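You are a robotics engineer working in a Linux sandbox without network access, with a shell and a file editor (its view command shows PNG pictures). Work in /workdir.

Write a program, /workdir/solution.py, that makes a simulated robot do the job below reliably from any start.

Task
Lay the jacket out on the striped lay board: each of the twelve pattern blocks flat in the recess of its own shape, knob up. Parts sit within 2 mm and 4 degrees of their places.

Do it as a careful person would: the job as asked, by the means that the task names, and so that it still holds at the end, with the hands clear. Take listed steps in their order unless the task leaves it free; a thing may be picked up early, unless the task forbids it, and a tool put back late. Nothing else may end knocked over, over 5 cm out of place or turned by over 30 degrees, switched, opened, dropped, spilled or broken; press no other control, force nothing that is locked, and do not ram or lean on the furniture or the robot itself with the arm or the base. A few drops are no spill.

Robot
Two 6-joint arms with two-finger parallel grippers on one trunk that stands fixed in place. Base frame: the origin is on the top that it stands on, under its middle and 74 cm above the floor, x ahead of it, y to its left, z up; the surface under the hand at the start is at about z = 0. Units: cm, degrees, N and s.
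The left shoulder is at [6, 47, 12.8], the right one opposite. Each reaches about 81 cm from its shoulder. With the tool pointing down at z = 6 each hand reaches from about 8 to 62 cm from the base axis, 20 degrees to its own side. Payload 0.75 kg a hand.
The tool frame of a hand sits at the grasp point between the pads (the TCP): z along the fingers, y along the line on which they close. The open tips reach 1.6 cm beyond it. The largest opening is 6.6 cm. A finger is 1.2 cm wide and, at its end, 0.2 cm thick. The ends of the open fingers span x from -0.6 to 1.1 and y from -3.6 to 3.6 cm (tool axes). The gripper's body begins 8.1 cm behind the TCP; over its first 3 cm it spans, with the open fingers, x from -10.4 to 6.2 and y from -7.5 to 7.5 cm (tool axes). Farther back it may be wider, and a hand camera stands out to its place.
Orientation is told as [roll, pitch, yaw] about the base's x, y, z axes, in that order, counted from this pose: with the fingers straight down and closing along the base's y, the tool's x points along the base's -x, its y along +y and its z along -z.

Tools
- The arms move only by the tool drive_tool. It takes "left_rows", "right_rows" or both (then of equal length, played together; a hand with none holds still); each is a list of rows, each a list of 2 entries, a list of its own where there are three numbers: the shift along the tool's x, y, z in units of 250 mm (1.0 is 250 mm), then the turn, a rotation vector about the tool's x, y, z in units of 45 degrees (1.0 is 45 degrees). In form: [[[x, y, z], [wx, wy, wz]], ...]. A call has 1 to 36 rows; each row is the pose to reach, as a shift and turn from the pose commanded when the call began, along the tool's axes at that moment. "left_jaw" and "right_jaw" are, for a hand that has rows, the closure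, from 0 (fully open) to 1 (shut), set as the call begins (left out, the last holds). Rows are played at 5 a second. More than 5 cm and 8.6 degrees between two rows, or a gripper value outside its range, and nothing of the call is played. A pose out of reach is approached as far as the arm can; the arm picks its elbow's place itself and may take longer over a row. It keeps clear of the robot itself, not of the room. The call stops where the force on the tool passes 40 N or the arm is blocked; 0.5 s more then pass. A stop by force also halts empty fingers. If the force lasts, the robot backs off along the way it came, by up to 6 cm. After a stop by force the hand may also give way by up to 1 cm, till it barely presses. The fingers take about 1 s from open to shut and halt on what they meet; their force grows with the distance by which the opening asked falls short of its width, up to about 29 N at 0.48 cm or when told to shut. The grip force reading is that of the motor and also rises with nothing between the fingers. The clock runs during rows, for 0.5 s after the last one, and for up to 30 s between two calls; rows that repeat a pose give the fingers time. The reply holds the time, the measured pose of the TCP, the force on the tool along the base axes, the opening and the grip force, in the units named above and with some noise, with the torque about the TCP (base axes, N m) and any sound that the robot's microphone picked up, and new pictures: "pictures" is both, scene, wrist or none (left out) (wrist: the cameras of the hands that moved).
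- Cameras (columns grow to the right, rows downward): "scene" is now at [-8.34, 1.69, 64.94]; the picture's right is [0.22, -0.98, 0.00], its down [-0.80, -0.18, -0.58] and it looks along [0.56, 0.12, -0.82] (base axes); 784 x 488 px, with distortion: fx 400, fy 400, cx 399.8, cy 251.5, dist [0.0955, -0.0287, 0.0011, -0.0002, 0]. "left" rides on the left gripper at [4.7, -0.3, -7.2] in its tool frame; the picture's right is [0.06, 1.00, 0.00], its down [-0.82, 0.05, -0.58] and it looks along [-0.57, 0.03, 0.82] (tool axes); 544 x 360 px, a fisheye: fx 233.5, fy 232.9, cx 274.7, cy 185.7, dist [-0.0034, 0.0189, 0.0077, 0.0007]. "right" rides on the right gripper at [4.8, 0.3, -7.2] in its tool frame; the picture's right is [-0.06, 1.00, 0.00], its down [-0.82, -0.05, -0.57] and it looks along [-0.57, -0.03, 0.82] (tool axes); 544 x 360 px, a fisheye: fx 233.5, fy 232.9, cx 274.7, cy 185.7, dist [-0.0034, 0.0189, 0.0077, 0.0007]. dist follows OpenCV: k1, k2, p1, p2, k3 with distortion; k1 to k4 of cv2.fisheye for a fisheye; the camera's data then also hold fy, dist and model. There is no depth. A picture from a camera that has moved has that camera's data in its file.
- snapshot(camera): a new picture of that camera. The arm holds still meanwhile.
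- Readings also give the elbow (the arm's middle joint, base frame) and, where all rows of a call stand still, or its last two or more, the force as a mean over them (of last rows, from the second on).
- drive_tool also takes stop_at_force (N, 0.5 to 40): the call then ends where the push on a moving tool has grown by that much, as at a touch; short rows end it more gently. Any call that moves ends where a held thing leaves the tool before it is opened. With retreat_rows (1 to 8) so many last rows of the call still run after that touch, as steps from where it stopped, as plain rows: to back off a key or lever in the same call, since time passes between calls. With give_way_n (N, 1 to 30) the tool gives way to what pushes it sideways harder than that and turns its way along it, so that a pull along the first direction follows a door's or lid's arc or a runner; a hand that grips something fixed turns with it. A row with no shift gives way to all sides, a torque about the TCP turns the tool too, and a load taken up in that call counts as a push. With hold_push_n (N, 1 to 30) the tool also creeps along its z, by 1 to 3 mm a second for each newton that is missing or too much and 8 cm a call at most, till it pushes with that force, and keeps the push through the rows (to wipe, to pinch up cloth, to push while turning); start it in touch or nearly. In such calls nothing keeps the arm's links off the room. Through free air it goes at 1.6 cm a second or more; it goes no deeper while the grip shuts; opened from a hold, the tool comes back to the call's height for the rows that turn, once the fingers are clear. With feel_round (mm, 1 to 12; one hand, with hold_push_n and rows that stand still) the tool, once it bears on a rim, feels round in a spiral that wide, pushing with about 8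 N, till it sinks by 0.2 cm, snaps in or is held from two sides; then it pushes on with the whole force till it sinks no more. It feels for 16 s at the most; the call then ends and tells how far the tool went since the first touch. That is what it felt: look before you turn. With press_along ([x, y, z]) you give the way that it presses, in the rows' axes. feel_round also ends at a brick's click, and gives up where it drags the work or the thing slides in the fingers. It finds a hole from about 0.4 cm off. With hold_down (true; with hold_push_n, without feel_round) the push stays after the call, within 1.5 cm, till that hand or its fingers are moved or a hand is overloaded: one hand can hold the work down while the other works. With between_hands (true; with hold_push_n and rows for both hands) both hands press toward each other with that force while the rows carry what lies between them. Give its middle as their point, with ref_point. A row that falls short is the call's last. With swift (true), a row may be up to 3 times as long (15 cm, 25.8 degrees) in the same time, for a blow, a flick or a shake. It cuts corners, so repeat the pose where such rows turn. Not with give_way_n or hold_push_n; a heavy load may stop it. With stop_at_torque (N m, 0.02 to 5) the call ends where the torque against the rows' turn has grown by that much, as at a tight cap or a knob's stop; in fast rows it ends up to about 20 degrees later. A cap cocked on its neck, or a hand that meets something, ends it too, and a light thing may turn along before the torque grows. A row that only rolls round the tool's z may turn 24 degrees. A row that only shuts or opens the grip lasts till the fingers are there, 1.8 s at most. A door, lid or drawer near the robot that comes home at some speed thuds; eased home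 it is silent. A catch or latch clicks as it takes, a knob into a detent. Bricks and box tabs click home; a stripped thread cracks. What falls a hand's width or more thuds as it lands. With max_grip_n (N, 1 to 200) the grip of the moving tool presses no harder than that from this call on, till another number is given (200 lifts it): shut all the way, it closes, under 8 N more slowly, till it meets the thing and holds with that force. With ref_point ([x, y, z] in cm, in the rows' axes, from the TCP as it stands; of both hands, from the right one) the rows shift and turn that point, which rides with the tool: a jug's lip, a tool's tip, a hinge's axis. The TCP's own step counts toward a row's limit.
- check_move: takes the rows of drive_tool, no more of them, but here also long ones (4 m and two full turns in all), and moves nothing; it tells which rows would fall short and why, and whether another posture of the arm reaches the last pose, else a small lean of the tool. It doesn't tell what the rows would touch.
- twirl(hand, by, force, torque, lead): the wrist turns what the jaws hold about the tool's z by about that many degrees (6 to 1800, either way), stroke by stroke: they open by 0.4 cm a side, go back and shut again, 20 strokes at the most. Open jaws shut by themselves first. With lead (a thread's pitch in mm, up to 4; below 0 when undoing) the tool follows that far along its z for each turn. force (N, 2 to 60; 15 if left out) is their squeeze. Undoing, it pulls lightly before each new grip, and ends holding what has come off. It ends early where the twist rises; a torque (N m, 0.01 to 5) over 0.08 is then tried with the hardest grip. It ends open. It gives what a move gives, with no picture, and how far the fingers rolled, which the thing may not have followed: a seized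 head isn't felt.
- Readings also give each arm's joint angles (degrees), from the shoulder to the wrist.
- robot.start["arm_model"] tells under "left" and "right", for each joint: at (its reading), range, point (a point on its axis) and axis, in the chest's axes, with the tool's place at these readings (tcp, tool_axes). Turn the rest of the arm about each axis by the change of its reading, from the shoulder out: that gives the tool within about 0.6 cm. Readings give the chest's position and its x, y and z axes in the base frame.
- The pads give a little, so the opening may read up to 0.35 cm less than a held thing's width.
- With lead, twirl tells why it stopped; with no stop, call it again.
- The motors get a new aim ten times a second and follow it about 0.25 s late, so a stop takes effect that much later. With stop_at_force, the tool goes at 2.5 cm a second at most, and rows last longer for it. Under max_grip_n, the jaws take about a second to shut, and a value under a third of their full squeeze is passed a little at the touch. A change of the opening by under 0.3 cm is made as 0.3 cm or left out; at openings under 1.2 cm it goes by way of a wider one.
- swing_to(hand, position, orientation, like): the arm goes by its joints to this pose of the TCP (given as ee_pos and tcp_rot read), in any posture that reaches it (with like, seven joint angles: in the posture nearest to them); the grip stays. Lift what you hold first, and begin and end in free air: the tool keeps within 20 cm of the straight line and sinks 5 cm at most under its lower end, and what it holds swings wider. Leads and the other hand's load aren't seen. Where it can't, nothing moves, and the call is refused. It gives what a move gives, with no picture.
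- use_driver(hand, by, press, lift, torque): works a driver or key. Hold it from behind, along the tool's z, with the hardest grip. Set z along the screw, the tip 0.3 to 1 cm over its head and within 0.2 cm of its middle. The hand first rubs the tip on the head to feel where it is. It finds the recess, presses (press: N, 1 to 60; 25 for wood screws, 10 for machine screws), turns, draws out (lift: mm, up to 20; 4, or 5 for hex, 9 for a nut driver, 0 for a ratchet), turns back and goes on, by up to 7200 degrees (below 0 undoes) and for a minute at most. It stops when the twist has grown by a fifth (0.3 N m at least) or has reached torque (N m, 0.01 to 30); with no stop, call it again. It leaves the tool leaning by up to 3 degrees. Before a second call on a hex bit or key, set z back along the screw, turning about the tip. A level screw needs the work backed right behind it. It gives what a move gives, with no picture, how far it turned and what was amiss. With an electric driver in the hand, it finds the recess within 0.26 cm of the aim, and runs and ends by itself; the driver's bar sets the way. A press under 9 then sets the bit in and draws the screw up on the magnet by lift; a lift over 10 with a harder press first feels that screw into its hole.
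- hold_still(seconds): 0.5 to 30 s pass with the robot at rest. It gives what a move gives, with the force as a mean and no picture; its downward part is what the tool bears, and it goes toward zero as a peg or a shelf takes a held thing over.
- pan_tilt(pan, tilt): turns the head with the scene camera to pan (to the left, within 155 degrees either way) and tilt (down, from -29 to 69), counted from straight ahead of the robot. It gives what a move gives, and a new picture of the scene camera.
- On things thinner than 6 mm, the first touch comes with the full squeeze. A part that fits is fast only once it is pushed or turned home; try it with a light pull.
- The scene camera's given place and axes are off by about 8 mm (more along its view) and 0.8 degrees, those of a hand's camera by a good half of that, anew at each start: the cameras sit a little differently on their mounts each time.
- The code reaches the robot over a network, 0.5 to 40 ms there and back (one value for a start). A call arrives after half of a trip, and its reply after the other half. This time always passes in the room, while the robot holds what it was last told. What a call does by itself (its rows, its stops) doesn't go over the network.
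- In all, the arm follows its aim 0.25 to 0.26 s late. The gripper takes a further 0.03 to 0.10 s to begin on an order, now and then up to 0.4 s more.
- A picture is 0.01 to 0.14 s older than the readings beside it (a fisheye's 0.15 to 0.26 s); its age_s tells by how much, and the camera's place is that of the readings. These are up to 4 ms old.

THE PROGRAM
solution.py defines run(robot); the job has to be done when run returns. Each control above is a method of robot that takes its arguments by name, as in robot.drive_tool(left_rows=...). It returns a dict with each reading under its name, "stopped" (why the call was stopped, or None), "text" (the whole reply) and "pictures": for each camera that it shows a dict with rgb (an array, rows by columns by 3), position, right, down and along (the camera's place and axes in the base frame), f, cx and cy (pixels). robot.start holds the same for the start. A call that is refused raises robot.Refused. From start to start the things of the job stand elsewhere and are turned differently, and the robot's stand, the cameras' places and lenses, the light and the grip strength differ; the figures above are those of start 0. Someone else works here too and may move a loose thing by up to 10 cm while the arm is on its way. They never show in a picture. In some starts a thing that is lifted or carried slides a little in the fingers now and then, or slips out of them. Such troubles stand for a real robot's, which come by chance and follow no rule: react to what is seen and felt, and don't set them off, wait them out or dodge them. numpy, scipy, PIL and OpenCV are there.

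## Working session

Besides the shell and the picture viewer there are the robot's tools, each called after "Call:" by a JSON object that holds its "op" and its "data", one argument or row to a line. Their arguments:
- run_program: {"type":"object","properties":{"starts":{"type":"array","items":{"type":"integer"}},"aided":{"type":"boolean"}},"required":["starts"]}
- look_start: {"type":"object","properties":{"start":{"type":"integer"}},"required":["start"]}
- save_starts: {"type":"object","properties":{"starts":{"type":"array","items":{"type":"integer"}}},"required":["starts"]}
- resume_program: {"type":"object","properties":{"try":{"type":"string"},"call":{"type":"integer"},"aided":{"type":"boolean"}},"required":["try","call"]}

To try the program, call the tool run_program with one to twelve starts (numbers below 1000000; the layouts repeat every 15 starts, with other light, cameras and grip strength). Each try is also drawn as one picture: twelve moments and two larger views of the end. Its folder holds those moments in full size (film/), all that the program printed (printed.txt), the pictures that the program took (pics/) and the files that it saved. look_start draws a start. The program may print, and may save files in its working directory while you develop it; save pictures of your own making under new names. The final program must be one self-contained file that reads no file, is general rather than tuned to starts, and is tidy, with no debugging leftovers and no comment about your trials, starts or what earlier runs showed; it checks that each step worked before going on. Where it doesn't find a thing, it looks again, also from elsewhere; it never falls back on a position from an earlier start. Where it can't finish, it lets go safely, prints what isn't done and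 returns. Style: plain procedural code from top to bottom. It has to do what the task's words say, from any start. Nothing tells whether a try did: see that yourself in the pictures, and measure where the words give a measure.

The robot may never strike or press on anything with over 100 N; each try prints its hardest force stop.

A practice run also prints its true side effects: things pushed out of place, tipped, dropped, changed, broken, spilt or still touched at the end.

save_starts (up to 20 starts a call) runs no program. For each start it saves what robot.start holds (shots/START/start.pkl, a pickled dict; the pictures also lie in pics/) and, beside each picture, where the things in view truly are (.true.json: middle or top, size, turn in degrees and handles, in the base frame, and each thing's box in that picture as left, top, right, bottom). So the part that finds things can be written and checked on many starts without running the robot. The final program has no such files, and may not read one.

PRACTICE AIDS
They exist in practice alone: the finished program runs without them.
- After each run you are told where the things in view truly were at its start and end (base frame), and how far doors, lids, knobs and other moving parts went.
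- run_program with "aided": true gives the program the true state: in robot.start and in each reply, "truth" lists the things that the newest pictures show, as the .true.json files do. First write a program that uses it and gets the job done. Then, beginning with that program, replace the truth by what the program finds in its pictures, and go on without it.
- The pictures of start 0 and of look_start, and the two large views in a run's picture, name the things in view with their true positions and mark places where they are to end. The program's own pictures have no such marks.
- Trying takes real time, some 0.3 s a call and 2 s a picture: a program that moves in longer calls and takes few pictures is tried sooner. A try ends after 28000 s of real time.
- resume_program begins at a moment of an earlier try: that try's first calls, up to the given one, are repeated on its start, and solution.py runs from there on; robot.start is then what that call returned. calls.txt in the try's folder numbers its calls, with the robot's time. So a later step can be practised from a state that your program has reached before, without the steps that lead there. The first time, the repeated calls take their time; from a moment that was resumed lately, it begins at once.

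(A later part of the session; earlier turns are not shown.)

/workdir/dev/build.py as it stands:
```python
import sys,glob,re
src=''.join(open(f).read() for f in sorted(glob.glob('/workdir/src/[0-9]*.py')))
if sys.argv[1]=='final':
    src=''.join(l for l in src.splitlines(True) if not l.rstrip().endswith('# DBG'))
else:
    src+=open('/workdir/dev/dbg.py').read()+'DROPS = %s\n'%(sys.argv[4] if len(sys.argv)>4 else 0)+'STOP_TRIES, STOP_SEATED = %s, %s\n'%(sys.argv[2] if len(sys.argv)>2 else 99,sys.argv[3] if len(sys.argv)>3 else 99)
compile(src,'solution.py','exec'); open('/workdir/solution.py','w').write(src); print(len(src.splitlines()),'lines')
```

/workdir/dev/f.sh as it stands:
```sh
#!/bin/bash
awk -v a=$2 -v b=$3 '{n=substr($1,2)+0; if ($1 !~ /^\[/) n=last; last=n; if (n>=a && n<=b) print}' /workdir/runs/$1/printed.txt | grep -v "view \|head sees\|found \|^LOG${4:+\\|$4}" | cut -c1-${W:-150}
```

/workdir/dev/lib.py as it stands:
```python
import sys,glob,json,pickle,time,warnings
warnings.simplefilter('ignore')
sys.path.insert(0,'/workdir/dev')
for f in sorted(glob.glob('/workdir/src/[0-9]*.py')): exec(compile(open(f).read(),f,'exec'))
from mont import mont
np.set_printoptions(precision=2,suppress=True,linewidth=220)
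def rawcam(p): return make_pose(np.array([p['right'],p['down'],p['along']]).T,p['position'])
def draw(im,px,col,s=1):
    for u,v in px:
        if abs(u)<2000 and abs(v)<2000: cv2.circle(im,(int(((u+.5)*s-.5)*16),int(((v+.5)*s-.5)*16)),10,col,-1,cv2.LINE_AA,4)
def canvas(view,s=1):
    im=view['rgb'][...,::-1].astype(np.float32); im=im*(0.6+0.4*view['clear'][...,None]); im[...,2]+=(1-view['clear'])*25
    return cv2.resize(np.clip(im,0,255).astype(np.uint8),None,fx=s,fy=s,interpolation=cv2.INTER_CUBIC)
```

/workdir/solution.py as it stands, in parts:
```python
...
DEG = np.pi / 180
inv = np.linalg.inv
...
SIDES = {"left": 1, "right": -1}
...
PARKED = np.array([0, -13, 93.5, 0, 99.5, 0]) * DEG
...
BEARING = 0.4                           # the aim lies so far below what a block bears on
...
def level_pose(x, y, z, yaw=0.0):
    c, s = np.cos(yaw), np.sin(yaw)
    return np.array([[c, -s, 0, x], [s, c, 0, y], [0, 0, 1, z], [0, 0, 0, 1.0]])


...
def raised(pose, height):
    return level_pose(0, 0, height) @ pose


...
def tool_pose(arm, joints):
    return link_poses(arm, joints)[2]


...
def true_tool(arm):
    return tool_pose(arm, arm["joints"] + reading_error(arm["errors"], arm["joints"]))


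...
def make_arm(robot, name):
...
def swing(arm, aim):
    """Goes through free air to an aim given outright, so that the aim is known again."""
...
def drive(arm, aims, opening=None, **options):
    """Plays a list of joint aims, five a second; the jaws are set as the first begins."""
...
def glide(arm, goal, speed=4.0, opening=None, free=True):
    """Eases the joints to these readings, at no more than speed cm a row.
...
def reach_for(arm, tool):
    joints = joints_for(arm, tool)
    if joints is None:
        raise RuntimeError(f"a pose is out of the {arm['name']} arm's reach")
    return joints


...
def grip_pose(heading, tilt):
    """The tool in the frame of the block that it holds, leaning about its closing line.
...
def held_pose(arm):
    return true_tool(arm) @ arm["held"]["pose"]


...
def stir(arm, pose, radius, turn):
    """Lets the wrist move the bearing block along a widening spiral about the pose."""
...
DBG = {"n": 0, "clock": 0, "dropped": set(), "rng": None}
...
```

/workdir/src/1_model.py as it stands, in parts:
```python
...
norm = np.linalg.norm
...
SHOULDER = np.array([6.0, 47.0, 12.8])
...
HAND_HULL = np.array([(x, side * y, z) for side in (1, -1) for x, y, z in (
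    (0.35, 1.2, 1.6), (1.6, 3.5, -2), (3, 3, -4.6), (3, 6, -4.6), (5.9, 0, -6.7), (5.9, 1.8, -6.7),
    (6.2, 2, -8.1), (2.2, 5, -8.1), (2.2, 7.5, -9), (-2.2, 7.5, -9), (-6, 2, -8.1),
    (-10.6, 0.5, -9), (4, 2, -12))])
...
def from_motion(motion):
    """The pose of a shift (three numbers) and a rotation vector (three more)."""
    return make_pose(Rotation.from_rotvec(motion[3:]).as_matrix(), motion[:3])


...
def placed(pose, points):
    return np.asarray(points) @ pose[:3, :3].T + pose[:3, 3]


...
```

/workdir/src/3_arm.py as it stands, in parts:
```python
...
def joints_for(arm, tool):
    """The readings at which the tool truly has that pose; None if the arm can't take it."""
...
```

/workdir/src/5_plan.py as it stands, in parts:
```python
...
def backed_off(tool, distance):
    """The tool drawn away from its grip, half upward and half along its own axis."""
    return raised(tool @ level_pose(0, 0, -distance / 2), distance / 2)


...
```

```bash
cd /workdir && grep -h '!!' runs/01[345]_*/printed.txt | grep -v heard | cut -c1-420 | head -20; W=170 dev/f.sh 015_start109 138 226 "board\|fit "
```

```text
[186 424s] !! None ["left hand out of reach, approached as far as the arm can: row 5 (row 5: the arm would meet the robot's body; short by 0.6 cm and 0.0 degrees)"]
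[191 430s] !! None ["left hand out of reach, approached as far as the arm can: row 5 (row 5: the arm would meet the robot's body; short by 0.4 cm and 0.0 degrees)"]
[192 430s] !! None ["left hand out of reach, approached as far as the arm can: row 1 (row 1: the arm would meet the robot's body; short by 0.7 cm and 1.0 degrees)"]
[193 431s] !! None ["left hand out of reach, approached as far as the arm can: row 1 (row 1: the arm would meet the robot's body; short by 0.7 cm and 1.0 degrees)"]
[194 432s] !! None ["left hand out of reach, approached as far as the arm can: row 1 (row 1: the arm would meet the robot's body; short by 0.7 cm and 1.0 degrees)"]
[90 200s] !! stopped in row 9 (right hand): the held thing left the tool; the commanded pose is now the measured one []
[154 342s] !! stopped in row 14 (right hand): the held thing left the tool; the commanded pose is now the measured one []
[138 294s]   confirm <-0.7 0.2 -0.2 mm -0.80 0.10 0.01>
[138 294s] PLAN tan sleeve left tilt 12 heading -110 seat (34.06 30.89 0.78 yaw 96.7 tilt 0.0) -> (40.19 -1.58 2.40 yaw 90.1 tilt 0.0)
[141 304s]     candidate tan sleeve 0.93
[141 304s]   look tan sleeve (34.01 30.91 0.85 yaw 97.0 tilt 0.2) moved <0.2 0.4 0.7 mm 0.16 0.11 0.32>
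[144 310s]   at grip <0.2 -0.3 -0.3 mm -0.03 0.04 -0.00>
[146 314s]   lifted 1.1 32.8
[153 325s]   hover miss True <2.1 0.8 12.3 mm -0.26 -0.26 -0.13>
[157 329s]   hover miss True <0.1 -0.1 11.3 mm -0.20 -0.03 0.14>
[161 334s]   low miss <-0.9 -0.8 8.7 mm -0.17 0.28 0.04>
[162 336s]   bearing <-2.0 -2.3 7.6 mm -0.62 0.56 -0.12> ('F', [1.8, -4.4, 4.7])
[163 342s]   stirred <-0.5 -0.7 5.6 mm -0.16 0.04 -0.16> ('F', [-5.9, 10.2, -0.1])
[164 349s]   stirred <-1.2 -0.3 4.7 mm 0.07 0.20 -0.11> ('F', [0.9, -1.6, 3.8])
[167 352s]       free 124 1.00 <-0.4 -1.2 0.6 mm -7.21 2.11 2.96>
[167 352s]   hover miss True <-0.3 -1.2 12.3 mm -7.00 1.95 3.01>
[172 358s]   hover miss True <-0.0 0.0 10.3 mm -0.93 0.07 0.03>
[176 363s]   low miss <0.0 0.3 9.7 mm 0.11 -0.37 -0.02>
[177 364s]   bearing <-2.0 -0.8 7.8 mm -0.11 0.28 -0.05> ('F', [1.6, -2.9, -0.9])
[178 371s]   stirred <-1.8 -1.0 12.6 mm -0.32 0.81 -0.36> ('F', [4.5, -6.6, 0.6])
[179 378s]   stirred <-1.2 -1.0 13.4 mm -0.17 0.64 -0.29> ('F', [-7.4, 11.3, -2.0])
[182 381s]   hover miss True <-0.9 0.7 11.2 mm -0.38 -0.08 0.81>
[184 384s]   low miss <0.5 0.3 8.6 mm -0.00 -0.07 -0.33>
[185 385s]   bearing <-3.1 -1.2 8.9 mm -0.39 0.85 -0.14> ('F', [2.6, -3.3, 1.6])
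[186 392s]   stirred <-0.8 2.0 6.7 mm 0.24 0.27 -0.21> ('F', [-7.7, 10.4, -0.9])
[187 398s]   stirred <-1.6 0.6 3.5 mm 0.24 0.28 -0.23> ('F', [-3.1, 2.8, -0.6])
[188 400s]   pressed <-4.2 0.8 3.8 mm -0.03 0.90 -0.13> ('F', [2.4, -4.7, 1.7])
[193 406s]   hover miss True <-4.1 -1.7 15.5 mm -0.90 0.98 1.29>
[198 411s]   hover miss True <-0.5 -0.6 11.7 mm -0.77 0.26 -0.04>
[202 417s]   low miss <1.3 -0.3 6.7 mm -0.02 -0.29 0.07>
[203 418s]   bearing <-1.4 -0.4 6.7 mm -0.16 0.51 0.07> ('F', [7.8, -9.4, 0.1])
[204 425s]   stirred <-2.1 0.9 12.3 mm -0.36 1.00 -0.02> ('F', [7.0, -8.7, 0.9])
[205 432s]   stirred <-1.0 1.3 14.5 mm -0.17 0.62 -0.40> ('F', [-5.2, 8.3, -2.4])
Taking stock, as the tan sleeve doesn't go into its recess.
[216 456s] PLAN tan belt right tilt 12 heading -140 seat (59.65 -20.62 0.75 yaw -162.1 tilt 0.0) -> (28.22 -3.19 2.40 yaw 90.1 tilt 0.0)
[218 467s]     candidate tan belt 0.88
[218 467s]   look tan belt (59.50 -20.57 0.74 yaw -162.6 tilt 0.1) moved <1.2 -0.9 -0.1 mm -0.07 -0.12 -0.44>
[224 476s]   at grip <-4.9 -3.2 -6.1 mm 0.79 -0.93 -0.25>
[226 481s]   lifted 1.1 32.6
```

```bash
cd /workdir && cat > dev/x1.py <<'E'
import glob
src=''.join(open(f).read() for f in sorted(glob.glob('/workdir/src/[0-9]*.py')))
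src=''.join(l for l in src.splitlines(True) if not l.rstrip().endswith('# DBG'))
src+='''
np.set_printoptions(precision=2, suppress=True, linewidth=220)
def run(robot):
    arms=[make_arm(robot,n) for n in SIDES]
    for arm in arms: swing(arm,PARKED)
    rng=np.random.default_rng(0)
    for arm in arms[:1]:
        for el in (70,50,42,36,30,22):
            sh=78-el/2-3
            J=np.array([-arm["side"]*30,sh-6,el,0,180-12-sh-el+6,0])*DEG
            glide(arm,J); 
            base=true_tool(arm)
            print("== elbow",el,np.round(base[:3,3],1))
            for k in range(4):
                drive(arm,[arm["aim"]])
                print("  still",(arm["joints"]-J)/DEG,arm["reply"][arm["name"]+"_ft_force"])
            for k in range(8):
                goal=reach_for(arm,level_pose(*(rng.uniform(-1,1,3)*[0.4,0.4,0.4]))@base)
                s=arm["joints"]
                glide(arm,goal,0.8)
                print("  move",(goal-s)[:3]/DEG,"miss",(arm["joints"]-goal)[:3]/DEG,"mm",10*(true_tool(arm)[:3,3]-tool_pose(arm,goal)[:3,3]),"aim-j",(arm["aim"]-arm["joints"])[:3]/DEG,arm["reply"][arm["name"]+"_ft_force"])
            arm["held"]={"pose":inv(grip_pose(0,12*DEG))}
            p=raised(held_pose(arm),BEARING)
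            for k in range(2):
                s=arm["joints"]
                stir(arm,p,0.35,1*DEG)
                print("  stir",(arm["joints"]-s)/DEG,"aim-j",(arm["aim"]-arm["joints"])[:3]/DEG,arm["reply"][arm["name"]+"_ft_force"])
            arm["held"]=None
        glide(arm,PARKED)
    print("LOG " + "-" * 2600)
'''
open('/workdir/solution.py','w').write(src)
E
python3 dev/x1.py
```

```text
(no output)
```

Call:
{"op": "run_program", "data": {
  "starts": [109]
}}

```text
start 109: the program ran to its end; ended at 175 s after 93 calls; force stops 0; side effects: none; picture: runs/016_start109/film.png
truly, at the start (base frame, cm): lay board middle [29.4, -6.2, 1.2], turned 90.0 degrees; forepart block middle [24.4, -41.3, 1.4], turned -105.0 degrees; backpart block middle [45.2, 23.6, 1.4], turned -86.0 degrees; backpart block middle [51.0, -34.2, 1.4], turned 97.0 degrees; forepart block middle [18.0, 28.2, 1.4], turned 155.0 degrees; sleeve block middle [33.5, 31.3, 1.4], turned -83.0 degrees; undersleeve block middle [65.2, -34.4, 1.4], turned -180.0 degrees; collar block middle [58.2, -4.8, 1.4], turned 134.0 degrees; belt block middle [59.2, -20.4, 1.4], turned 18.0 degrees; undersleeve block middle [50.5, 37.8, 1.4], turned 169.0 degrees; sleeve block middle [42.2, -40.8, 1.4], turned -91.0 degrees; pocket block middle [72.8, -8.8, 1.4], turned -160.0 degrees; pocket block middle [67.3, 17.8, 1.4], turned 148.0 degrees
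truly, at the end (base frame, cm): lay board middle [29.4, -6.2, 1.2], turned 90.0 degrees; forepart block middle [24.4, -41.3, 1.4], turned -105.0 degrees; backpart block middle [45.2, 23.6, 1.4], turned -86.0 degrees; backpart block middle [51.0, -34.2, 1.4], turned 97.0 degrees; forepart block middle [18.0, 28.2, 1.4], turned 155.0 degrees; sleeve block middle [33.5, 31.3, 1.4], turned -83.0 degrees; undersleeve block middle [65.2, -34.4, 1.4], turned -180.0 degrees; collar block middle [58.2, -4.8, 1.4], turned 134.0 degrees; belt block middle [59.2, -20.4, 1.4], turned 18.0 degrees; undersleeve block middle [50.5, 37.8, 1.4], turned 169.0 degrees; sleeve block middle [42.2, -40.8, 1.4], turned -91.0 degrees; pocket block middle [72.8, -8.8, 1.4], turned -160.0 degrees; pocket block middle [67.3, 17.8, 1.4], turned 148.0 degrees
------------------------------------------------------------------------------------------------------------------------------------------------------------------------------------------------------------------------------------------------------------------------------------------------------------------------------------------------------------------------------------------------------------------------------------------------------------------------------------------------------------------------------------------------------------------------------------------------------------------------------------------------------------------------------------------------------------------------------------------------------------------------------------------------------------------------------------------------------------------------------------------------------------------------------------------------------------------------------------------------------------------------------------------------------------------------------------------------------------------------------------------------------------------------------------------------------------------------------------------------------------------------------------------------------------------------------------------------------------------------------------------------------------------------------------------------------------------------------------------------------------------------------------------------------------------------------------------------------------------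---------------------------------------------------------------------------------------------------------------------------------------------------------------------------------------------------------------------------------------------------------------------------------------------------------------------------------------------------------------------------------------------------------------------------------------------------------------------------------------------------------------------------------------------------------------------------------------------------------------------------------------------------------------------------------------------------------------------------------------------------------------------------------------------------------------------------------------------------------------------------------------------------------------------------------------------------------------------------------
```

```bash
cd /workdir && grep -v ^LOG runs/016_start109/printed.txt | cut -c1-170; python3 dev/build.py dev 14 99 0
```

```text
== elbow 70 [49.8 21.9 11.5]
  still [ 0.18  0.1  -0.5  -0.14  0.31  0.27] [-6.8, 4.6, -0.6]
  still [ 0.18  0.1  -0.52 -0.14  0.31  0.27] [-6.9, 3.2, -0.9]
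  still [ 0.16  0.13 -0.57 -0.14  0.33  0.31] [-5.7, 3.4, -1.4]
  still [ 0.16  0.13 -0.58 -0.14  0.33  0.31] [-4.9, 3.8, -0.4]
  move [-0.1   0.51 -0.07] miss [ 0.03 -0.05 -0.29] mm [ 1.28 -0.48  2.15] aim-j [-0.48 -0.57 -0.52] [-5.5, 2.9, -0.1]
  move [ 0.13 -1.53  1.43] miss [ 0.19 -0.14 -0.02] mm [0.79 0.42 1.36] aim-j [ 0.06 -1.72 -0.2 ] [6.2, -4.2, 0.3]
  move [ 0.03  1.13 -0.98] miss [-0.01 -0.14  0.61] mm [-2.69  0.95 -2.32] aim-j [-0.18 -0.43 -1.19] [-6.9, 4.3, -1.5]
  move [ 0.25  0.73 -0.69] miss [-0.17  0.25 -0.33] mm [ 0.89 -0.98 -0.37] aim-j [ 0.26 -0.72 -0.64] [-6.3, 2.9, 0.0]
  move [-0.54 -0.03 -1.17] miss [-0.25  0.01  0.45] mm [-2.85 -0.84 -2.71] aim-j [-0.22 -1.24 -1.16] [-2.0, 2.1, -2.1]
  move [ 0.62 -1.51  2.22] miss [-0.25  0.14 -0.2 ] mm [ 0.36 -2.18  0.07] aim-j [ 0.48 -1.89 -0.01] [7.5, -5.1, 0.4]
  move [-0.07  0.57 -0.1 ] miss [-0.01 -0.14  0.04] mm [ 0.46 -0.42  1.19] aim-j [-0.26 -0.52 -1.1 ] [-5.7, 4.8, -1.1]
  move [ 0.14 -0.52  0.04] miss [ 0.14 -0.03 -0.08] mm [0.87 0.71 0.71] aim-j [ 0.28 -1.84 -0.5 ] [3.9, -2.9, -1.6]
  stir [ 0.1  -0.28 -0.02 -0.28  0.28  0.31] aim-j [ 0.18 -1.56 -0.47] [0.6, -0.4, -1.6]
  stir [ 0.04 -0.09  0.01  0.39 -0.27  0.08] aim-j [ 0.14 -1.48 -0.48] [3.4, -1.6, -0.5]
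== elbow 50 [53.8 19.3 13.4]
  still [-0.14 -0.5   0.49  0.1  -0.19  0.07] [-8.0, 5.2, -0.9]
  still [-0.16 -0.5   0.48  0.1  -0.18  0.11] [-8.5, 5.8, -1.8]
  still [-0.16 -0.5   0.45  0.1  -0.13  0.1 ] [-6.3, 5.2, -2.1]
  still [-0.17 -0.47  0.39  0.1  -0.1   0.1 ] [-7.5, 5.2, -1.5]
  move [ 0.01  0.19 -1.01] miss [-0.02 -0.09  0.2 ] mm [-0.53  0.1  -0.31] aim-j [ 0.09 -0.16 -1.71] [-8.6, 5.5, -2.6]
  move [ 0.42  0.45 -0.3 ] miss [-0.05  0.51 -0.92] mm [ 1.51 -2.17  0.29] aim-j [ 0.36 -0.7  -0.75] [-9.0, 4.4, -1.9]
  move [-0.32 -0.65  1.95] miss [ 0.15  0.45 -0.72] mm [ 2.15 -0.12 -0.27] aim-j [-0.32 -2.34  0.51] [9.8, -5.3, 1.5]
  move [-0.03 -0.56  0.63] miss [ 0.02 -0.05  0.05] mm [0.16 0.03 0.29] aim-j [ 0.01 -2.19  0.14] [9.5, -5.4, 0.8]
  move [ 0.16 -0.78  0.41] miss [-0.06 -0.08  0.32] mm [-2.12  1.14 -1.41] aim-j [ 0.41 -2.12 -0.16] [8.6, -6.3, 1.1]
  move [-0.24  0.25  0.32] miss [-0.04 -0.05  0.29] mm [-0.14 -0.25 -0.98] aim-j [-0.25 -0.52 -0.39] [-1.9, 2.1, 1.3]
  move [-0.03  0.66 -1.44] miss [ 0.02 -0.06 -0.06] mm [0.42 0.51 0.96] aim-j [ 0.05 -0.47 -1.21] [-8.5, 4.5, -2.7]
  move [ 0.02  0.65 -1.29] miss [-0.04  0.02 -0.02] mm [-0.48 -0.49 -0.14] aim-j [ 0.11 -0.52 -1.2 ] [-8.0, 4.9, -2.8]
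  stir [ 0.04  0.29 -0.71  0.25  0.17  0.43] aim-j [ 0.06 -0.81 -0.49] [-6.4, 4.4, -2.9]
  stir [ 0.02  0.05  0.    0.14 -0.1  -0.4 ] aim-j [ 0.04 -0.86 -0.49] [-0.9, 1.4, 0.3]
== elbow 42 [55.2 18.5 13.8]
  still [-0.11 -0.06 -0.01  0.1   0.09 -0.01] [-9.6, 6.1, -2.5]
  still [-0.1  -0.03 -0.04  0.1   0.09 -0.01] [-9.9, 5.1, -2.6]
  still [-0.09  0.   -0.12  0.1   0.11 -0.01] [-8.3, 4.0, -2.8]
  still [-0.09 -0.   -0.12  0.1   0.08 -0.01] [-8.0, 5.2, -1.7]
  move [ 0.05 -1.22  1.72] miss [ 0.12 -0.45  0.48] mm [1.02 0.77 2.01] aim-j [ 0.37 -1.74 -0.82] [10.7, -6.6, 1.6]
  move [-0.01  0.71  0.16] miss [ 0.02 -0.32  0.25] mm [0.13 0.43 1.78] aim-j [ 0.05 -0.17 -0.97] [-1.4, 0.3, 1.9]
  move [-0.53  1.29 -2.56] miss [0.06 0.02 0.14] mm [ 0.54  0.63 -0.88] aim-j [-0.32 -0.26 -1.34] [-9.1, 6.1, -3.2]
  move [ 0.2   0.79 -0.95] miss [ 0.17 -0.1   0.46] mm [-0.05  1.83 -1.61] aim-j [ 0.23 -0.16 -1.77] [-10.1, 5.0, -1.9]
  move [-0.36 -0.63  0.76] miss [ 0.15 -0.16 -0.17] mm [1.14 0.87 2.6 ] aim-j [-0.46 -1.69 -0.75] [11.2, -5.4, 1.5]
  move [ 0.    0.39 -1.13] miss [-0.02  0.5  -0.86] mm [ 0.85 -0.75 -0.24] aim-j [-0.06 -0.68 -0.82] [-10.1, 6.3, -2.6]
  move [ 0.34 -1.94  3.86] miss [-0.14  1.03 -1.78] mm [ 1.7  -2.41 -0.34] aim-j [ 0.41 -2.73  0.99] [10.2, -6.3, 2.4]
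  move [-0.14 -0.88  0.65] miss [-0.21 -0.1  -0.14] mm [-0.35 -2.07  1.91] aim-j [-0.22 -2.   -0.24] [11.5, -5.0, 1.8]
  stir [-0.04 -0.35  0.38  0.16 -0.31  0.31] aim-j [-0.18 -1.66 -0.63] [5.8, -3.4, 0.8]
  stir [-0.03 -0.06 -0.51 -0.1   0.57  0.1 ] aim-j [-0.15 -1.59 -0.11] [0.3, 0.1, -1.0]
== elbow 36 [56.2 18.1 14.2]
  still [ 0.08 -0.45  0.6  -0.1  -0.68 -0.  ] [-10.2, 5.4, -3.2]
  still [ 0.08 -0.42  0.56 -0.1  -0.71 -0.  ] [-10.4, 6.2, -2.9]
  still [ 0.08 -0.42  0.53 -0.1  -0.66  0.  ] [-9.2, 5.3, -2.2]
  still [ 0.09 -0.39  0.47 -0.1  -0.63  0.01] [-8.7, 4.7, -2.7]
  move [ 0.29 -0.75  1.37] miss [-0.2   0.32 -0.69] mm [-0.38 -1.9   0.5 ] aim-j [ 0.52 -2.38  0.27] [11.7, -7.8, 2.6]
  move [-0.05  0.12 -0.85] miss [ 0.04  0.34 -0.69] mm [ 0.82 -0.76  0.4 ] aim-j [-0.31 -0.58 -0.99] [-10.2, 6.3, -2.7]
  move [ 0.06  1.   -1.36] miss [ 0.14 -0.26  0.2 ] mm [1.93 1.92 1.75] aim-j [ 0.34 -0.27 -1.48] [-3.1, 0.8, 0.0]
  move [-0.29 -0.84  1.73] miss [-0.08 -0.26  0.28] mm [ 0.64 -0.87  1.38] aim-j [-0.21 -2.07 -0.31] [11.5, -5.9, 1.2]
  move [ 0.2  -0.19  0.63] miss [ 0.09  0.04 -0.39] mm [-1.16  0.95  1.39] aim-j [ 0.27 -2.15  0.14] [3.8, -3.1, 0.6]
  move [-0.33  1.93 -3.15] miss [ 0.04  0.17 -0.27] mm [ 0.59 -0.87 -0.02] aim-j [-0.27 -0.49 -1.17] [-10.4, 6.2, -2.3]
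  move [ 0.59 -1.38  3.56] miss [0.11 0.02 0.33] mm [-0.27  0.87 -2.13] aim-j [ 0.18 -2.18 -0.27] [12.6, -7.3, 2.0]
  move [-0.13 -0.05 -1.72] miss [ 0.11  0.14 -0.54] mm [1.6  1.16 1.67] aim-j [-0.38 -2.31 -0.68] [-1.4, 0.8, -3.6]
  stir [-0.17 -0.46 -0.76  0.36  0.49  0.29] aim-j [-0.21 -1.84  0.07] [-0.7, 1.1, -1.7]
  stir [-0.03 -0.16  0.43 -0.09 -0.38 -0.11] aim-j [-0.18 -1.68 -0.36] [-3.8, 1.7, -3.2]
== elbow 30 [56.9 17.6 14.2]
  still [-0.01  0.22 -0.14  0.03  0.06  0.19] [-10.6, 6.3, -2.7]
  still [-0.02  0.21 -0.14  0.02  0.06  0.19] [-10.1, 6.6, -2.9]
  still [-0.02  0.25 -0.21  0.02  0.08  0.19] [-10.2, 6.0, -2.3]
  still [-0.02  0.25 -0.21  0.02  0.08  0.19] [-9.6, 6.4, -3.5]
  move [ 0.21 -1.49  2.14] miss [-0.22 -0.02 -0.24] mm [-1.72 -1.46  1.34] aim-j [ 0.42 -2.28  0.04] [11.6, -8.0, 3.1]
  move [ 0.14  2.27 -2.86] miss [0.06 0.02 0.27] mm [-0.04 -0.02 -1.61] aim-j [ 0.32 -0.66 -0.98] [-10.9, 6.3, -3.1]
  move [ 0.25 -0.73  0.98] miss [ 0.04 -0.27  0.5 ] mm [0.18 0.05 0.09] aim-j [ 0.29 -2.04 -0.51] [12.9, -7.6, 2.4]
  move [-0.5   0.52 -1.99] miss [-0.14 -0.43  1.21] mm [-1.95  0.24 -2.32] aim-j [-0.2  -0.22 -2.13] [-8.7, 5.8, -3.0]
  move [ 0.14 -1.36  2.55] miss [-0.04 -0.34  0.65] mm [-1.18  0.38 -0.26] aim-j [ 0.34 -1.73 -1.06] [11.6, -7.0, 1.6]
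  move [0.03 0.2  0.51] miss [ 0.01  0.35 -0.25] mm [-0.46 -0.53 -2.29] aim-j [ 0.04 -0.64 -0.56] [-5.3, 3.1, 0.0]
  move [ 0.15  2.07 -5.57] miss [ 0.04 -0.6   1.  ] mm [-0.99 -0.1   0.74] aim-j [ 0.29  0.01 -2.32] [-1.6, -0.9, 0.7]
  move [-0.09 -1.88  4.86] miss [ 0.09  0.26 -0.38] mm [ 0.98 -0.28 -0.47] aim-j [-0.33 -2.06 -0.38] [13.1, -6.8, 2.4]
  stir [-0.15 -0.44 -0.11  0.31  0.79  0.3 ] aim-j [-0.17 -1.62 -0.28] [2.2, -0.1, -0.3]
  stir [-0.03 -0.15  0.69  0.08 -0.64  0.08] aim-j [-0.14 -1.47 -0.97] [11.9, -6.2, 2.3]
== elbow 22 [57.5 17.2 14.7]
  still [-0.03  0.68 -1.35  0.09  1.38 -0.02] [-6.5, 3.8, -1.9]
  still [-0.03  0.67 -1.36  0.09  1.35 -0.02] [-6.2, 4.1, -1.8]
  still [-0.04  0.71 -1.43  0.09  1.37 -0.02] [-6.2, 4.1, -1.6]
  still [-0.04  0.71 -1.43  0.09  1.37 -0.02] [-7.0, 3.4, -1.0]
  move [-0.11 -0.06 -0.57] miss [-0.04  0.19 -1.31] mm [-0.22 -0.35  4.94] aim-j [-0.27 -2.41 -0.01] [7.5, -3.9, 0.5]
  move [0.01 0.38 1.35] miss [ 0.    0.18 -0.49] mm [ 0.73 -0.37  0.92] aim-j [ 0.01 -0.79  0.19] [2.1, -1.6, 2.8]
  move [ 0.11  1.07 -1.69] miss [-0.1   0.68 -1.58] mm [ 0.84 -0.82  1.46] aim-j [ 0.4  -1.44  0.66] [-6.6, 3.1, -2.8]
  move [ 0.11 -3.34  5.92] miss [ 0.07  0.22 -0.53] mm [-0.16  0.09  0.51] aim-j [ 0.31 -2.58  0.63] [13.6, -8.5, 3.4]
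  move [ 0.13  1.5  -2.3 ] miss [-0.1  -0.2   0.08] mm [-0.33 -0.46  1.58] aim-j [ 0.42 -0.96 -0.45] [-11.9, 6.8, -3.7]
  move [ 0.12 -1.51  2.6 ] miss [ 0.03  0.13 -0.28] mm [0.37 0.84 0.08] aim-j [ 0.37 -2.67  0.77] [13.0, -8.5, 2.9]
  move [-0.13  2.91 -5.37] miss [ 0.04  0.03 -0.35] mm [0.34 0.72 1.51] aim-j [-0.31 -1.03 -0.08] [-11.7, 7.0, -4.9]
  move [ 0.15 -2.84  6.31] miss [ 0.16  0.2  -0.37] mm [0.92 0.57 0.02] aim-j [ 0.21 -2.85  1.19] [14.0, -8.4, 2.3]
  stir [ 0.07 -1.14  2.44  0.15 -1.46  0.43] aim-j [ 0.15 -1.71 -1.26] [13.0, -8.7, 1.3]
  stir [ 0.01  0.09 -1.09 -0.1   1.32  0.01] aim-j [ 0.13 -1.8  -0.17] [-7.4, 3.4, -3.6]
1781 lines
```

```bash
cd /workdir && cat >> dev/t50.py <<'E'
print('by tilt')
for lo,hi in ((0,1),(4,9),(12,17),(20,25),(28,33)):
  for e0,e1 in ((0,40),(40,170)):
    k=[s for s in S if lo<=int(s['plan'].split('tilt ')[1].split()[0])<hi and e0<=s['J'][2]<e1]
    if k: print(lo,hi,'elbow',e0,e1,len(k),'tries',np.bincount([s['n'] for s in k]),'stirs mean %.2f'%np.mean([s['st'] for s in k]))
E
python3 dev/t50.py 013 014 015 | sed -n '/by tilt/,$p'; W=130 dev/f.sh 015_start108 55 117 | grep -v candidate
```

```text
by tilt
0 1 elbow 0 40 16 tries [ 0 15  1] stirs mean 0.38
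0 1 elbow 40 170 154 tries [  0 150   2   1   1] stirs mean 0.32
4 9 elbow 0 40 13 tries [ 0 12  1] stirs mean 0.85
4 9 elbow 40 170 9 tries [0 9] stirs mean 0.33
12 17 elbow 0 40 9 tries [0 8 0 0 1] stirs mean 1.22
12 17 elbow 40 170 12 tries [ 0 12] stirs mean 0.25
20 25 elbow 0 40 12 tries [ 0 12] stirs mean 0.67
20 25 elbow 40 170 8 tries [0 8] stirs mean 0.25
28 33 elbow 0 40 8 tries [0 8] stirs mean 0.38
28 33 elbow 40 170 9 tries [0 9] stirs mean 0.11
[55 143s]    fit tan sleeve 176 1.00 <0.2 0.5 -0.4 mm 0.44 -0.08 -0.07>
[55 143s]   confirm <0.2 0.5 -0.4 mm 0.44 -0.08 -0.07>
[55 143s] PLAN green backpart left tilt 0 heading -80 seat (39.74 48.95 0.79 yaw 98.4 tilt 0.0) -> (28.86 24.72 2.40 yaw -90.1 til
[58 155s]    fit green backpart 233 1.00 <-0.0 0.0 0.1 mm 0.45 -0.08 0.02>
[58 155s]   look green backpart (39.76 48.88 0.85 yaw 98.6 tilt 0.5) moved <-0.7 -0.1 0.6 mm 0.48 -0.07 0.21>
[60 158s]    fit green backpart 181 1.00 <0.2 -0.3 -0.0 mm 0.36 0.03 0.05>
[61 160s]   at grip <-0.1 -0.8 0.3 mm 0.05 -0.17 -0.03>
[63 164s]   lifted 1.1 32.1
[66 175s]    fit green backpart 131 0.98 <0.1 -0.3 0.0 mm -0.34 0.02 -0.06>
[66 175s]    board 323 0.82 <0.2 0.2 0.1 mm -0.10 -0.22 0.20>
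[69 179s]    fit green backpart 132 1.00 <-0.1 0.0 0.1 mm -0.17 -0.03 0.00>
[69 179s]    board 203 0.73 <-0.0 0.2 0.2 mm -0.23 -0.02 -0.34>
[69 179s]   hover miss True <-0.3 -0.2 11.2 mm 0.26 0.14 0.34>
[73 184s]   low miss <1.2 0.3 8.8 mm 0.19 -0.26 -0.14>
[74 185s]   bearing <1.8 1.0 6.6 mm 0.45 -0.49 -0.08> ('F', [-3.4, 1.3, 9.3])
[75 192s]   stirred <1.0 2.5 6.2 mm 0.54 -0.37 0.31> ('F', [-0.9, -0.4, 9.4])
[76 199s]   stirred <0.6 0.5 3.9 mm 0.23 -0.04 -0.10> ('F', [-2.0, 1.5, 5.1])
[77 201s]   pressed <0.6 0.3 2.3 mm 0.36 -0.31 -0.19> ('F', [-7.0, 5.3, 17.2])
[80 204s]    fit green backpart 103 0.77 <-0.7 0.2 2.6 mm 1.08 0.10 -0.04>
[80 204s]       free 132 1.00 <0.1 1.1 1.5 mm 10.82 1.28 -0.30>
[80 204s]    board 195 0.72 <0.1 0.1 -0.1 mm 0.00 -0.03 0.00>
[80 204s]   hover miss True <-0.1 1.0 13.1 mm 10.77 1.32 -0.04>
[85 210s]    fit green backpart 132 0.99 <-0.1 0.0 0.0 mm -0.00 0.03 0.07>
[85 210s]    board 162 0.58 <0.2 0.4 0.2 mm 0.03 -0.04 -0.08>
[85 210s]   hover miss True <0.0 -0.2 11.4 mm 0.10 0.08 -0.22>
[87 213s]   low miss <0.2 0.2 8.0 mm 0.01 -0.01 0.10>
[88 214s]   bearing <0.9 -0.3 6.0 mm -0.21 -0.19 0.14> ('F', [-1.8, 1.9, 10.1])
[89 221s]   stirred <0.9 -0.5 5.0 mm -0.04 -0.21 0.13> ('F', [-0.2, 0.2, 10.0])
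[90 228s]   stirred <0.7 -1.1 4.4 mm -0.14 -0.18 -0.09> ('F', [-0.8, 0.2, 9.5])
[91 229s]   pressed <0.9 -1.0 4.2 mm -0.13 -0.19 -0.14> ('F', [-5.8, 3.3, 21.6])
[93 231s]    fit green backpart 103 0.79 <-0.7 -0.2 1.6 mm 1.12 0.61 -0.21>
[93 231s]       free 133 1.00 <-0.1 0.9 0.4 mm 9.51 1.76 -0.78>
[93 231s]    board 153 0.64 <-0.0 0.2 0.4 mm 0.02 -0.03 0.03>
[93 231s]   hover miss True <-0.5 1.6 12.4 mm 9.38 1.77 -0.56>
[96 235s]    fit green backpart 133 1.00 <-0.0 0.0 -0.0 mm 0.05 0.08 0.02>
[96 235s]    board 135 0.52 <-0.0 1.4 0.8 mm -0.01 -0.23 0.50>
[96 235s]   hover miss True <0.1 -0.5 11.9 mm -0.03 0.16 -0.64>
[97 237s]   low miss <0.3 -0.2 8.9 mm -0.23 0.01 -0.10>
[98 238s]   bearing <0.2 0.3 6.8 mm 0.10 -0.17 0.09> ('F', [0.0, 0.4, 11.1])
[99 245s]   stirred <0.7 -0.5 6.2 mm -0.02 -0.36 0.29> ('F', [-1.0, 1.2, 9.9])
[100 252s]   stirred <0.9 -1.6 5.4 mm -0.03 -0.33 -0.05> ('F', [-1.9, 1.6, 10.0])
[103 255s]    fit green backpart 121 0.91 <-0.3 -0.0 0.6 mm 1.21 0.51 0.81>
[103 255s]       free 135 1.00 <-0.0 0.4 -0.2 mm 4.95 0.94 0.55>
[103 255s]    board 124 0.52 <-0.3 0.3 0.3 mm -0.04 -0.24 -0.15>
[103 255s]   hover miss True <0.2 -0.8 11.5 mm 4.97 1.14 0.95>
[105 258s]    fit green backpart 135 1.00 <0.0 -0.0 0.0 mm -0.08 0.05 -0.01>
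[105 258s]    board 123 0.53 <-0.1 0.0 0.1 mm 0.12 -0.06 0.27>
[105 258s]   hover miss True <-0.3 0.3 11.3 mm -0.05 0.31 -0.34>
[108 261s]   low miss <0.5 0.2 8.7 mm 0.08 -0.32 0.27>
[109 263s]   bearing <0.2 -0.4 6.5 mm 0.34 -0.09 -0.07> ('F', [-1.5, 2.0, 13.0])
[110 269s]   stirred <1.1 -1.5 5.9 mm 0.10 -0.26 -0.20> ('F', [1.9, 2.0, 11.3])
[111 276s]   stirred <1.1 -2.4 1.1 mm -0.02 -0.02 -0.44> ('F', [1.7, -0.5, 1.5])
[112 278s]   pressed <1.2 -1.7 0.4 mm 0.02 -0.26 0.01> ('F', [-1.5, 1.4, 11.1])
[117 285s]    fit green backpart 242 1.00 <-0.8 -0.4 -0.0 mm 0.44 0.04 0.04>
[117 285s]   confirm <-0.8 -0.4 -0.0 mm 0.44 0.04 0.04>
[117 285s] PLAN tan collar left tilt 0 heading 100 seat (58.35 29.86 0.76 yaw 114.1 tilt 0.0) -> (30.59 11.29 2.40 yaw -90.1 tilt 
```

```bash
cd /workdir && cp -r src src_bak_015 && cat src/2_vision.py | sed -n '/^def judge/,$p'; cat dev/tplan.py; grep -n "^\[18[3-9]\|^\[19[0-5]" runs/015_start108/printed.txt | cut -c1-230; grep calibration runs/015_start108/printed.txt | tail -1
```

```text
def judge(view, kind, pose, score, askew):
    """Sharpens a candidate and ranks it, up to 1, by its colour, its edges and its dark knob."""
    pixels_per_cm = view["f"] / norm(pose[:3, 3] - view["camera"][:3, 3])
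    reach = round(max(3, 0.4 * pixels_per_cm))
    fit = fit_block(view, kind, pose, LEVEL_SPREAD, (reach, max(3, reach - 3)))
    if askew and fit["share"] < 0.85:
        fit = fit_askew(view, kind, fit["pose"], (2 * reach, reach + 2, reach, 3))
    knob, top = (np.median(sample(view["bright"], pixels_of(view, fit["pose"], points)))
                 for points in ([(0, 0, 0.5), (0, 0, 0.8), (0, 0, 1.1)], 0.75 * kind["edge"][0]))
    pallor = max(0, knob / (top + 1) - 0.4)
    return {"kind": kind, "pose": fit["pose"], "rank": (score + 2 * fit["share"] - 2 * pallor) / 3}


def seek_blocks(view, kinds, corner, size, z, cell):
    """Candidates for blocks of these kinds, all of one paint, that lie about level at height z.

    Each is given as its score, its kind and its pose.
    """
    clear = plan_view(view, view["clear"], corner, size, z, cell)
    painted = plan_view(view, view[kinds[0]["paint"]], corner, size, z, cell) * clear
    joined = cv2.morphologyEx(np.uint8(painted > 0.5), cv2.MORPH_CLOSE, np.ones((3, 3)))
    _, labels, boxes, middles = cv2.connectedComponentsWithStats(joined)
    unseen = cv2.dilate(np.uint8(clear < 0.5), np.ones((5, 5))) > 0
    found = []
    for label in np.flatnonzero(boxes[1:, 4] * cell ** 2 > 2) + 1:
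        area, cut_off = boxes[label, 4] * cell ** 2, unseen[labels == label].any()
        for kind in kinds:
            own_area = cv2.contourArea(kind["outline"].astype(np.float32))
            if not (0.12 if cut_off else 0.3) * own_area < area < own_area + 150:
                continue
            misfit = abs(np.log(area / own_area))
            slack = 1.5 if misfit < 0.25 else 5
            matches = match_outline(2 * painted - clear, kind, (*np.round(middles[label]), slack),
                                    cell, range(0, 360, 4))
            for _ in range(2):
                score, column, row, yaw = max(matches)
                x, y = np.add(corner, (cell * column, cell * row))
                score -= (0.05 if cut_off and area < own_area else 0.2) * max(0, misfit - 0.15)
                if score > 0.2:
                    found.append((score, kind, level_pose(x, y, z, yaw)))
                matches = [m for m in matches if abs(wrapped(m[3] - yaw)) > 45 * DEG]
    return found


def footprint(block):
    return placed(block["pose"], at_height(block["kind"]["outline"], 0))[:, :2].astype(np.float32)


def gap(blocks, kind, pose):
    """The least distance, seen from above, from the edge of a block in that pose to any of these."""
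    points = placed(pose, kind["edge"][0][::3])[:, None, :2]
    return min((norm(points - placed(block["pose"], block["kind"]["edge"][0][::3])[:, :2], axis=2).min()
                for block in blocks), default=np.inf)


def overlap(first, second):
    """Whether the knob of one block lies on the other."""
    return any(cv2.pointPolygonTest(footprint(a), tuple(b["pose"][:2, 3]), True) > -0.5
               for a, b in ((first, second), (second, first)))
exec(open('/workdir/dev/lib.py').read())
class Rb: pass
KN={1:0,4:1,2:2,3:3,5:4,10:5,6:6,9:7,7:8,8:9,11:10,12:11}
FL={2,5,9,4,11,12}
def truth_job(i,rng=None):
    s=pickle.load(open(f'/workdir/shots/{i}/start.pkl','rb')); rb=Rb(); rb.start=s
    tr=json.load(open(f'/workdir/shots/{i}/pics/000_scene.true.json')); tr=tr if isinstance(tr,list) else tr['things']
    job={'robot':rb,'seats':build_seats(),'arms':[make_arm(rb,n) for n in SIDES],'failed':{},'working':None,'loose':[]}
    job['board']=level_pose(*tr[0]['centre'][:2],BOARD_TOP,tr[0]['yaw']*DEG)
    for k in range(1,13):
        kind=job['seats'][KN[k]]['kind']; o=kind['outline']; c=(o.max(0)+o.min(0))/2
        job['loose'].append({'kind':kind,'pose':level_pose(*tr[k]['centre'][:2],PLATE,(tr[k]['yaw']+180*(k in FL))*DEG)@level_pose(-c[0],-c[1],0)})
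    corners = at_height(BOARD_HALF * [(-1, -1), (1, -1), (1, 1), (-1, 1)], 0)
    job['table']=cv2.convexHull(np.float32([b['pose'][:3,3] for b in job['loose']]+list(placed(job['board'],corners))+[shoulder_of(a) for a in job['arms']])[:,:2].copy())
    return job
if __name__=='__main__':
  for i in map(int,sys.argv[1:]):
    job=truth_job(i); out=[]; t0=time.time(); tm=0
    for a in job['arms']: a['errors'][:6]=np.random.default_rng(i).normal(0,1.2,6)*DEG
    for n in range(25):
        if not job['loose']: break
        t1=time.time(); p=plan_next(job); tm=max(tm,time.time()-t1)
        if not p: out.append('STUCK %s'%[(b['kind']['name'],b['pose'][:2,3]) for b in job['loose']]); break
        b=p['block']; job['working']=p['arm']; nm=b['kind']['name']
        out.append('%s%s:%s t%d h%d%s'%(nm[0],nm.split()[1][:2],p['arm']['name'][0],round(tilt_of(p['grip'])/DEG),round(np.arctan2(-p['grip'][0,1],p['grip'][1,1])/DEG),'' if p.get('seat') else ' SHIFT %s->%s'%(b['pose'][:2,3],p['goal'][:2,3])))
        if p.get('seat'): p['seat']['block']=p['seat_pose']; job['loose']=[x for x in job['loose'] if x is not b]
        else: b['pose']=p['goal']
    print(i,'%.0fs max %.0f'%(time.time()-t0,tm),' | '.join(out),flush=True)
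183:[183 412s] view left 44.52815 11.07338 18.97069 2.05080 1.39346 0.31524 48.35138 8.17371 12.40002 0.75091 3.00499 -0.24401 6.56 0.977 1.008 1.015
184:[183 412s]    fit tan pocket 93 1.00 <0.1 0.1 0.4 mm 0.01 0.03 0.03>
185:[183 412s]     candidate tan pocket 0.94
186:[183 412s]   look tan pocket (50.50 7.88 0.84 yaw 91.5 tilt 0.0) moved <4.0 -37.0 -26.3 mm -14.85 -1.35 0.81>
187:[183 412s] PLAN green forepart left tilt 12 heading 140 seat (21.88 48.17 0.84 yaw 95.0 tilt 0.0) -> (41.37 23.95 2.40 yaw -90.1 tilt 0.0)
188:[185 422s] view left 25.14258 53.25345 14.80402 2.25565 -0.61641 -0.28608 22.14411 48.52275 8.90246 2.68376 1.41030 -0.28121 6.56 0.977 1.008 1.015
189:[185 422s]    fit green forepart 233 1.00 <0.0 0.0 0.0 mm -0.15 0.07 0.02>
190:[185 422s]     candidate green forepart 0.94
191:[185 422s]   look green forepart (21.89 48.02 0.73 yaw 95.0 tilt 0.2) moved <-1.6 -0.0 -1.0 mm -0.14 0.12 0.03>
192:[186 424s] !! None ["left hand out of reach, approached as far as the arm can: row 5 (row 5: the arm would meet the robot's body; short by 0.6 cm and 0.0 degrees)"]
193:[190 428s] view left 24.74791 52.87254 11.36733 2.25583 -0.62449 -0.28440 21.74827 48.16009 5.45177 2.68723 1.40261 -0.27586 3.56 0.977 1.008 1.015
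194:[190 428s]    fit green forepart 176 1.00 <0.1 -0.1 -0.1 mm -0.04 -0.08 -0.01>
195:[191 430s] !! None ["left hand out of reach, approached as far as the arm can: row 5 (row 5: the arm would meet the robot's body; short by 0.4 cm and 0.0 degrees)"]
196:[192 430s] !! None ["left hand out of reach, approached as far as the arm can: row 1 (row 1: the arm would meet the robot's body; short by 0.7 cm and 1.0 degrees)"]
197:[193 431s] !! None ["left hand out of reach, approached as far as the arm can: row 1 (row 1: the arm would meet the robot's body; short by 0.7 cm and 1.0 degrees)"]
198:[194 432s] !! None ["left hand out of reach, approached as far as the arm can: row 1 (row 1: the arm would meet the robot's body; short by 0.7 cm and 1.0 degrees)"]
199:[194 432s]   at grip <-3.7 -2.7 -9.2 mm 0.35 -0.61 -0.17>
[26 70s] calibration cost 12.5 (32.13 14.88 2.30 yaw -90.1 tilt 0.0) [ 0.42 -0.64  0.34 -1.72 -1.03  0.65  0.19  0.14  0.33] [-0.29 -0.29  0.14  0.51  0.33  1.35  0.17 -0.44  0.19]
```

```bash
cd /workdir && cat > /tmp/q.py <<'E'
import glob
src=''.join(open(f).read() for f in sorted(glob.glob('/workdir/src/[0-9]*.py')))
exec(''.join(l for l in src.splitlines(True) if not l.rstrip().endswith('# DBG')))
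np.set_printoptions(precision=1,suppress=True)
arm={'side':1,'errors':np.array([0.42,-0.64,0.34,-1.72,-1.03,0.65,0.19,0.14,0.33])*DEG,'held':None}
grip=grip_pose(140*DEG,12*DEG); B=level_pose(21.89,48.02,0.73,95*DEG)
for d in (6,2.3,0):
    T=backed_off(B@grip,d); J=joints_for(arm,T); P=placed(tool_pose(arm,J),HAND_HULL); r=norm(P[:,:2]-SHOULDER[:2],axis=1); k=np.argsort(r)[:4]
    print(d,J/DEG,[(HAND_HULL[i],round(r[i],1),round(P[i,2],1)) for i in k])
# closest approach to the own base in all logged views
rows=[]
for d in sorted(glob.glob('/workdir/runs/01[345]_*')):
    for l in open(d+'/printed.txt'):
        w=l.split()
        if len(w)>15 and w[2]=='view' and w[3] in SIDES:
            P=placed(from_motion(np.array(w[10:16],float)),HAND_HULL); r=norm(P[:,:2]-SHOULDER[:2]*[1,SIDES[w[3]]],axis=1); i=r.argmin(); rows.append((round(r[i],1),round(P[i,2],1),tuple(HAND_HULL[i]),d[-12:],w[0]))
for r in sorted(rows)[:12]: print(r)
E
python3 /tmp/q.py
```

```text
6 [ 14.1 -13.2 131.6  -6.5  72.2 142.2] [(array([-2.2, -7.5, -9. ]), np.float64(11.4), np.float64(18.3)), (array([-10.6,  -0.5,  -9. ]), np.float64(11.9), np.float64(19.8)), (array([-6. , -2. , -8.1]), np.float64(12.1), np.float64(18.0)), (array([-10.6,   0.5,  -9. ]), np.float64(12.9), np.float64(19.8))]
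2.3 [ 13.4  -8.6 136.4  -7.2  62.8 143. ] [(array([-2.2, -7.5, -9. ]), np.float64(11.1), np.float64(14.6)), (array([-10.6,  -0.5,  -9. ]), np.float64(11.8), np.float64(16.1)), (array([-6. , -2. , -8.1]), np.float64(11.8), np.float64(14.4)), (array([-10.6,   0.5,  -9. ]), np.float64(12.8), np.float64(16.1))]
0 [ 12.9  -4.8 139.   -8.   56.4 143.8] [(array([-2.2, -7.5, -9. ]), np.float64(10.9), np.float64(12.3)), (array([-6. , -2. , -8.1]), np.float64(11.7), np.float64(12.1)), (array([-10.6,  -0.5,  -9. ]), np.float64(11.8), np.float64(13.9)), (array([-10.6,   0.5,  -9. ]), np.float64(12.8), np.float64(13.8))]
(np.float64(10.6), np.float64(14.1), (np.float64(-2.2), np.float64(-7.5), np.float64(-9.0)), '015_start105', '[130')
(np.float64(10.6), np.float64(16.1), (np.float64(-10.6), np.float64(-0.5), np.float64(-9.0)), '/014_start22', '[329')
(np.float64(10.7), np.float64(14.7), (np.float64(-2.2), np.float64(-7.5), np.float64(-9.0)), '015_start108', '[190')
(np.float64(10.7), np.float64(17.9), (np.float64(-2.2), np.float64(-7.5), np.float64(-9.0)), '015_start105', '[128')
(np.float64(10.8), np.float64(16.2), (np.float64(-10.6), np.float64(-0.5), np.float64(-9.0)), '015_start112', '[253')
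(np.float64(10.9), np.float64(14.1), (np.float64(-2.2), np.float64(-7.5), np.float64(-9.0)), '015_start112', '[176')
(np.float64(10.9), np.float64(14.4), (np.float64(-2.2), np.float64(7.5), np.float64(-9.0)), '/013_start28', '[242')
(np.float64(10.9), np.float64(19.9), (np.float64(-10.6), np.float64(-0.5), np.float64(-9.0)), '015_start112', '[251')
(np.float64(11.0), np.float64(13.1), (np.float64(6.2), np.float64(-2.0), np.float64(-8.1)), '/013_start28', '[123')
(np.float64(11.0), np.float64(14.2), (np.float64(-2.2), np.float64(-7.5), np.float64(-9.0)), '/013_start28', '[410')
(np.float64(11.0), np.float64(14.2), (np.float64(-2.2), np.float64(-7.5), np.float64(-9.0)), '/014_start22', '[176')
(np.float64(11.0), np.float64(17.2), (np.float64(6.2), np.float64(-2.0), np.float64(-8.1)), '/013_start28', '[121')
```

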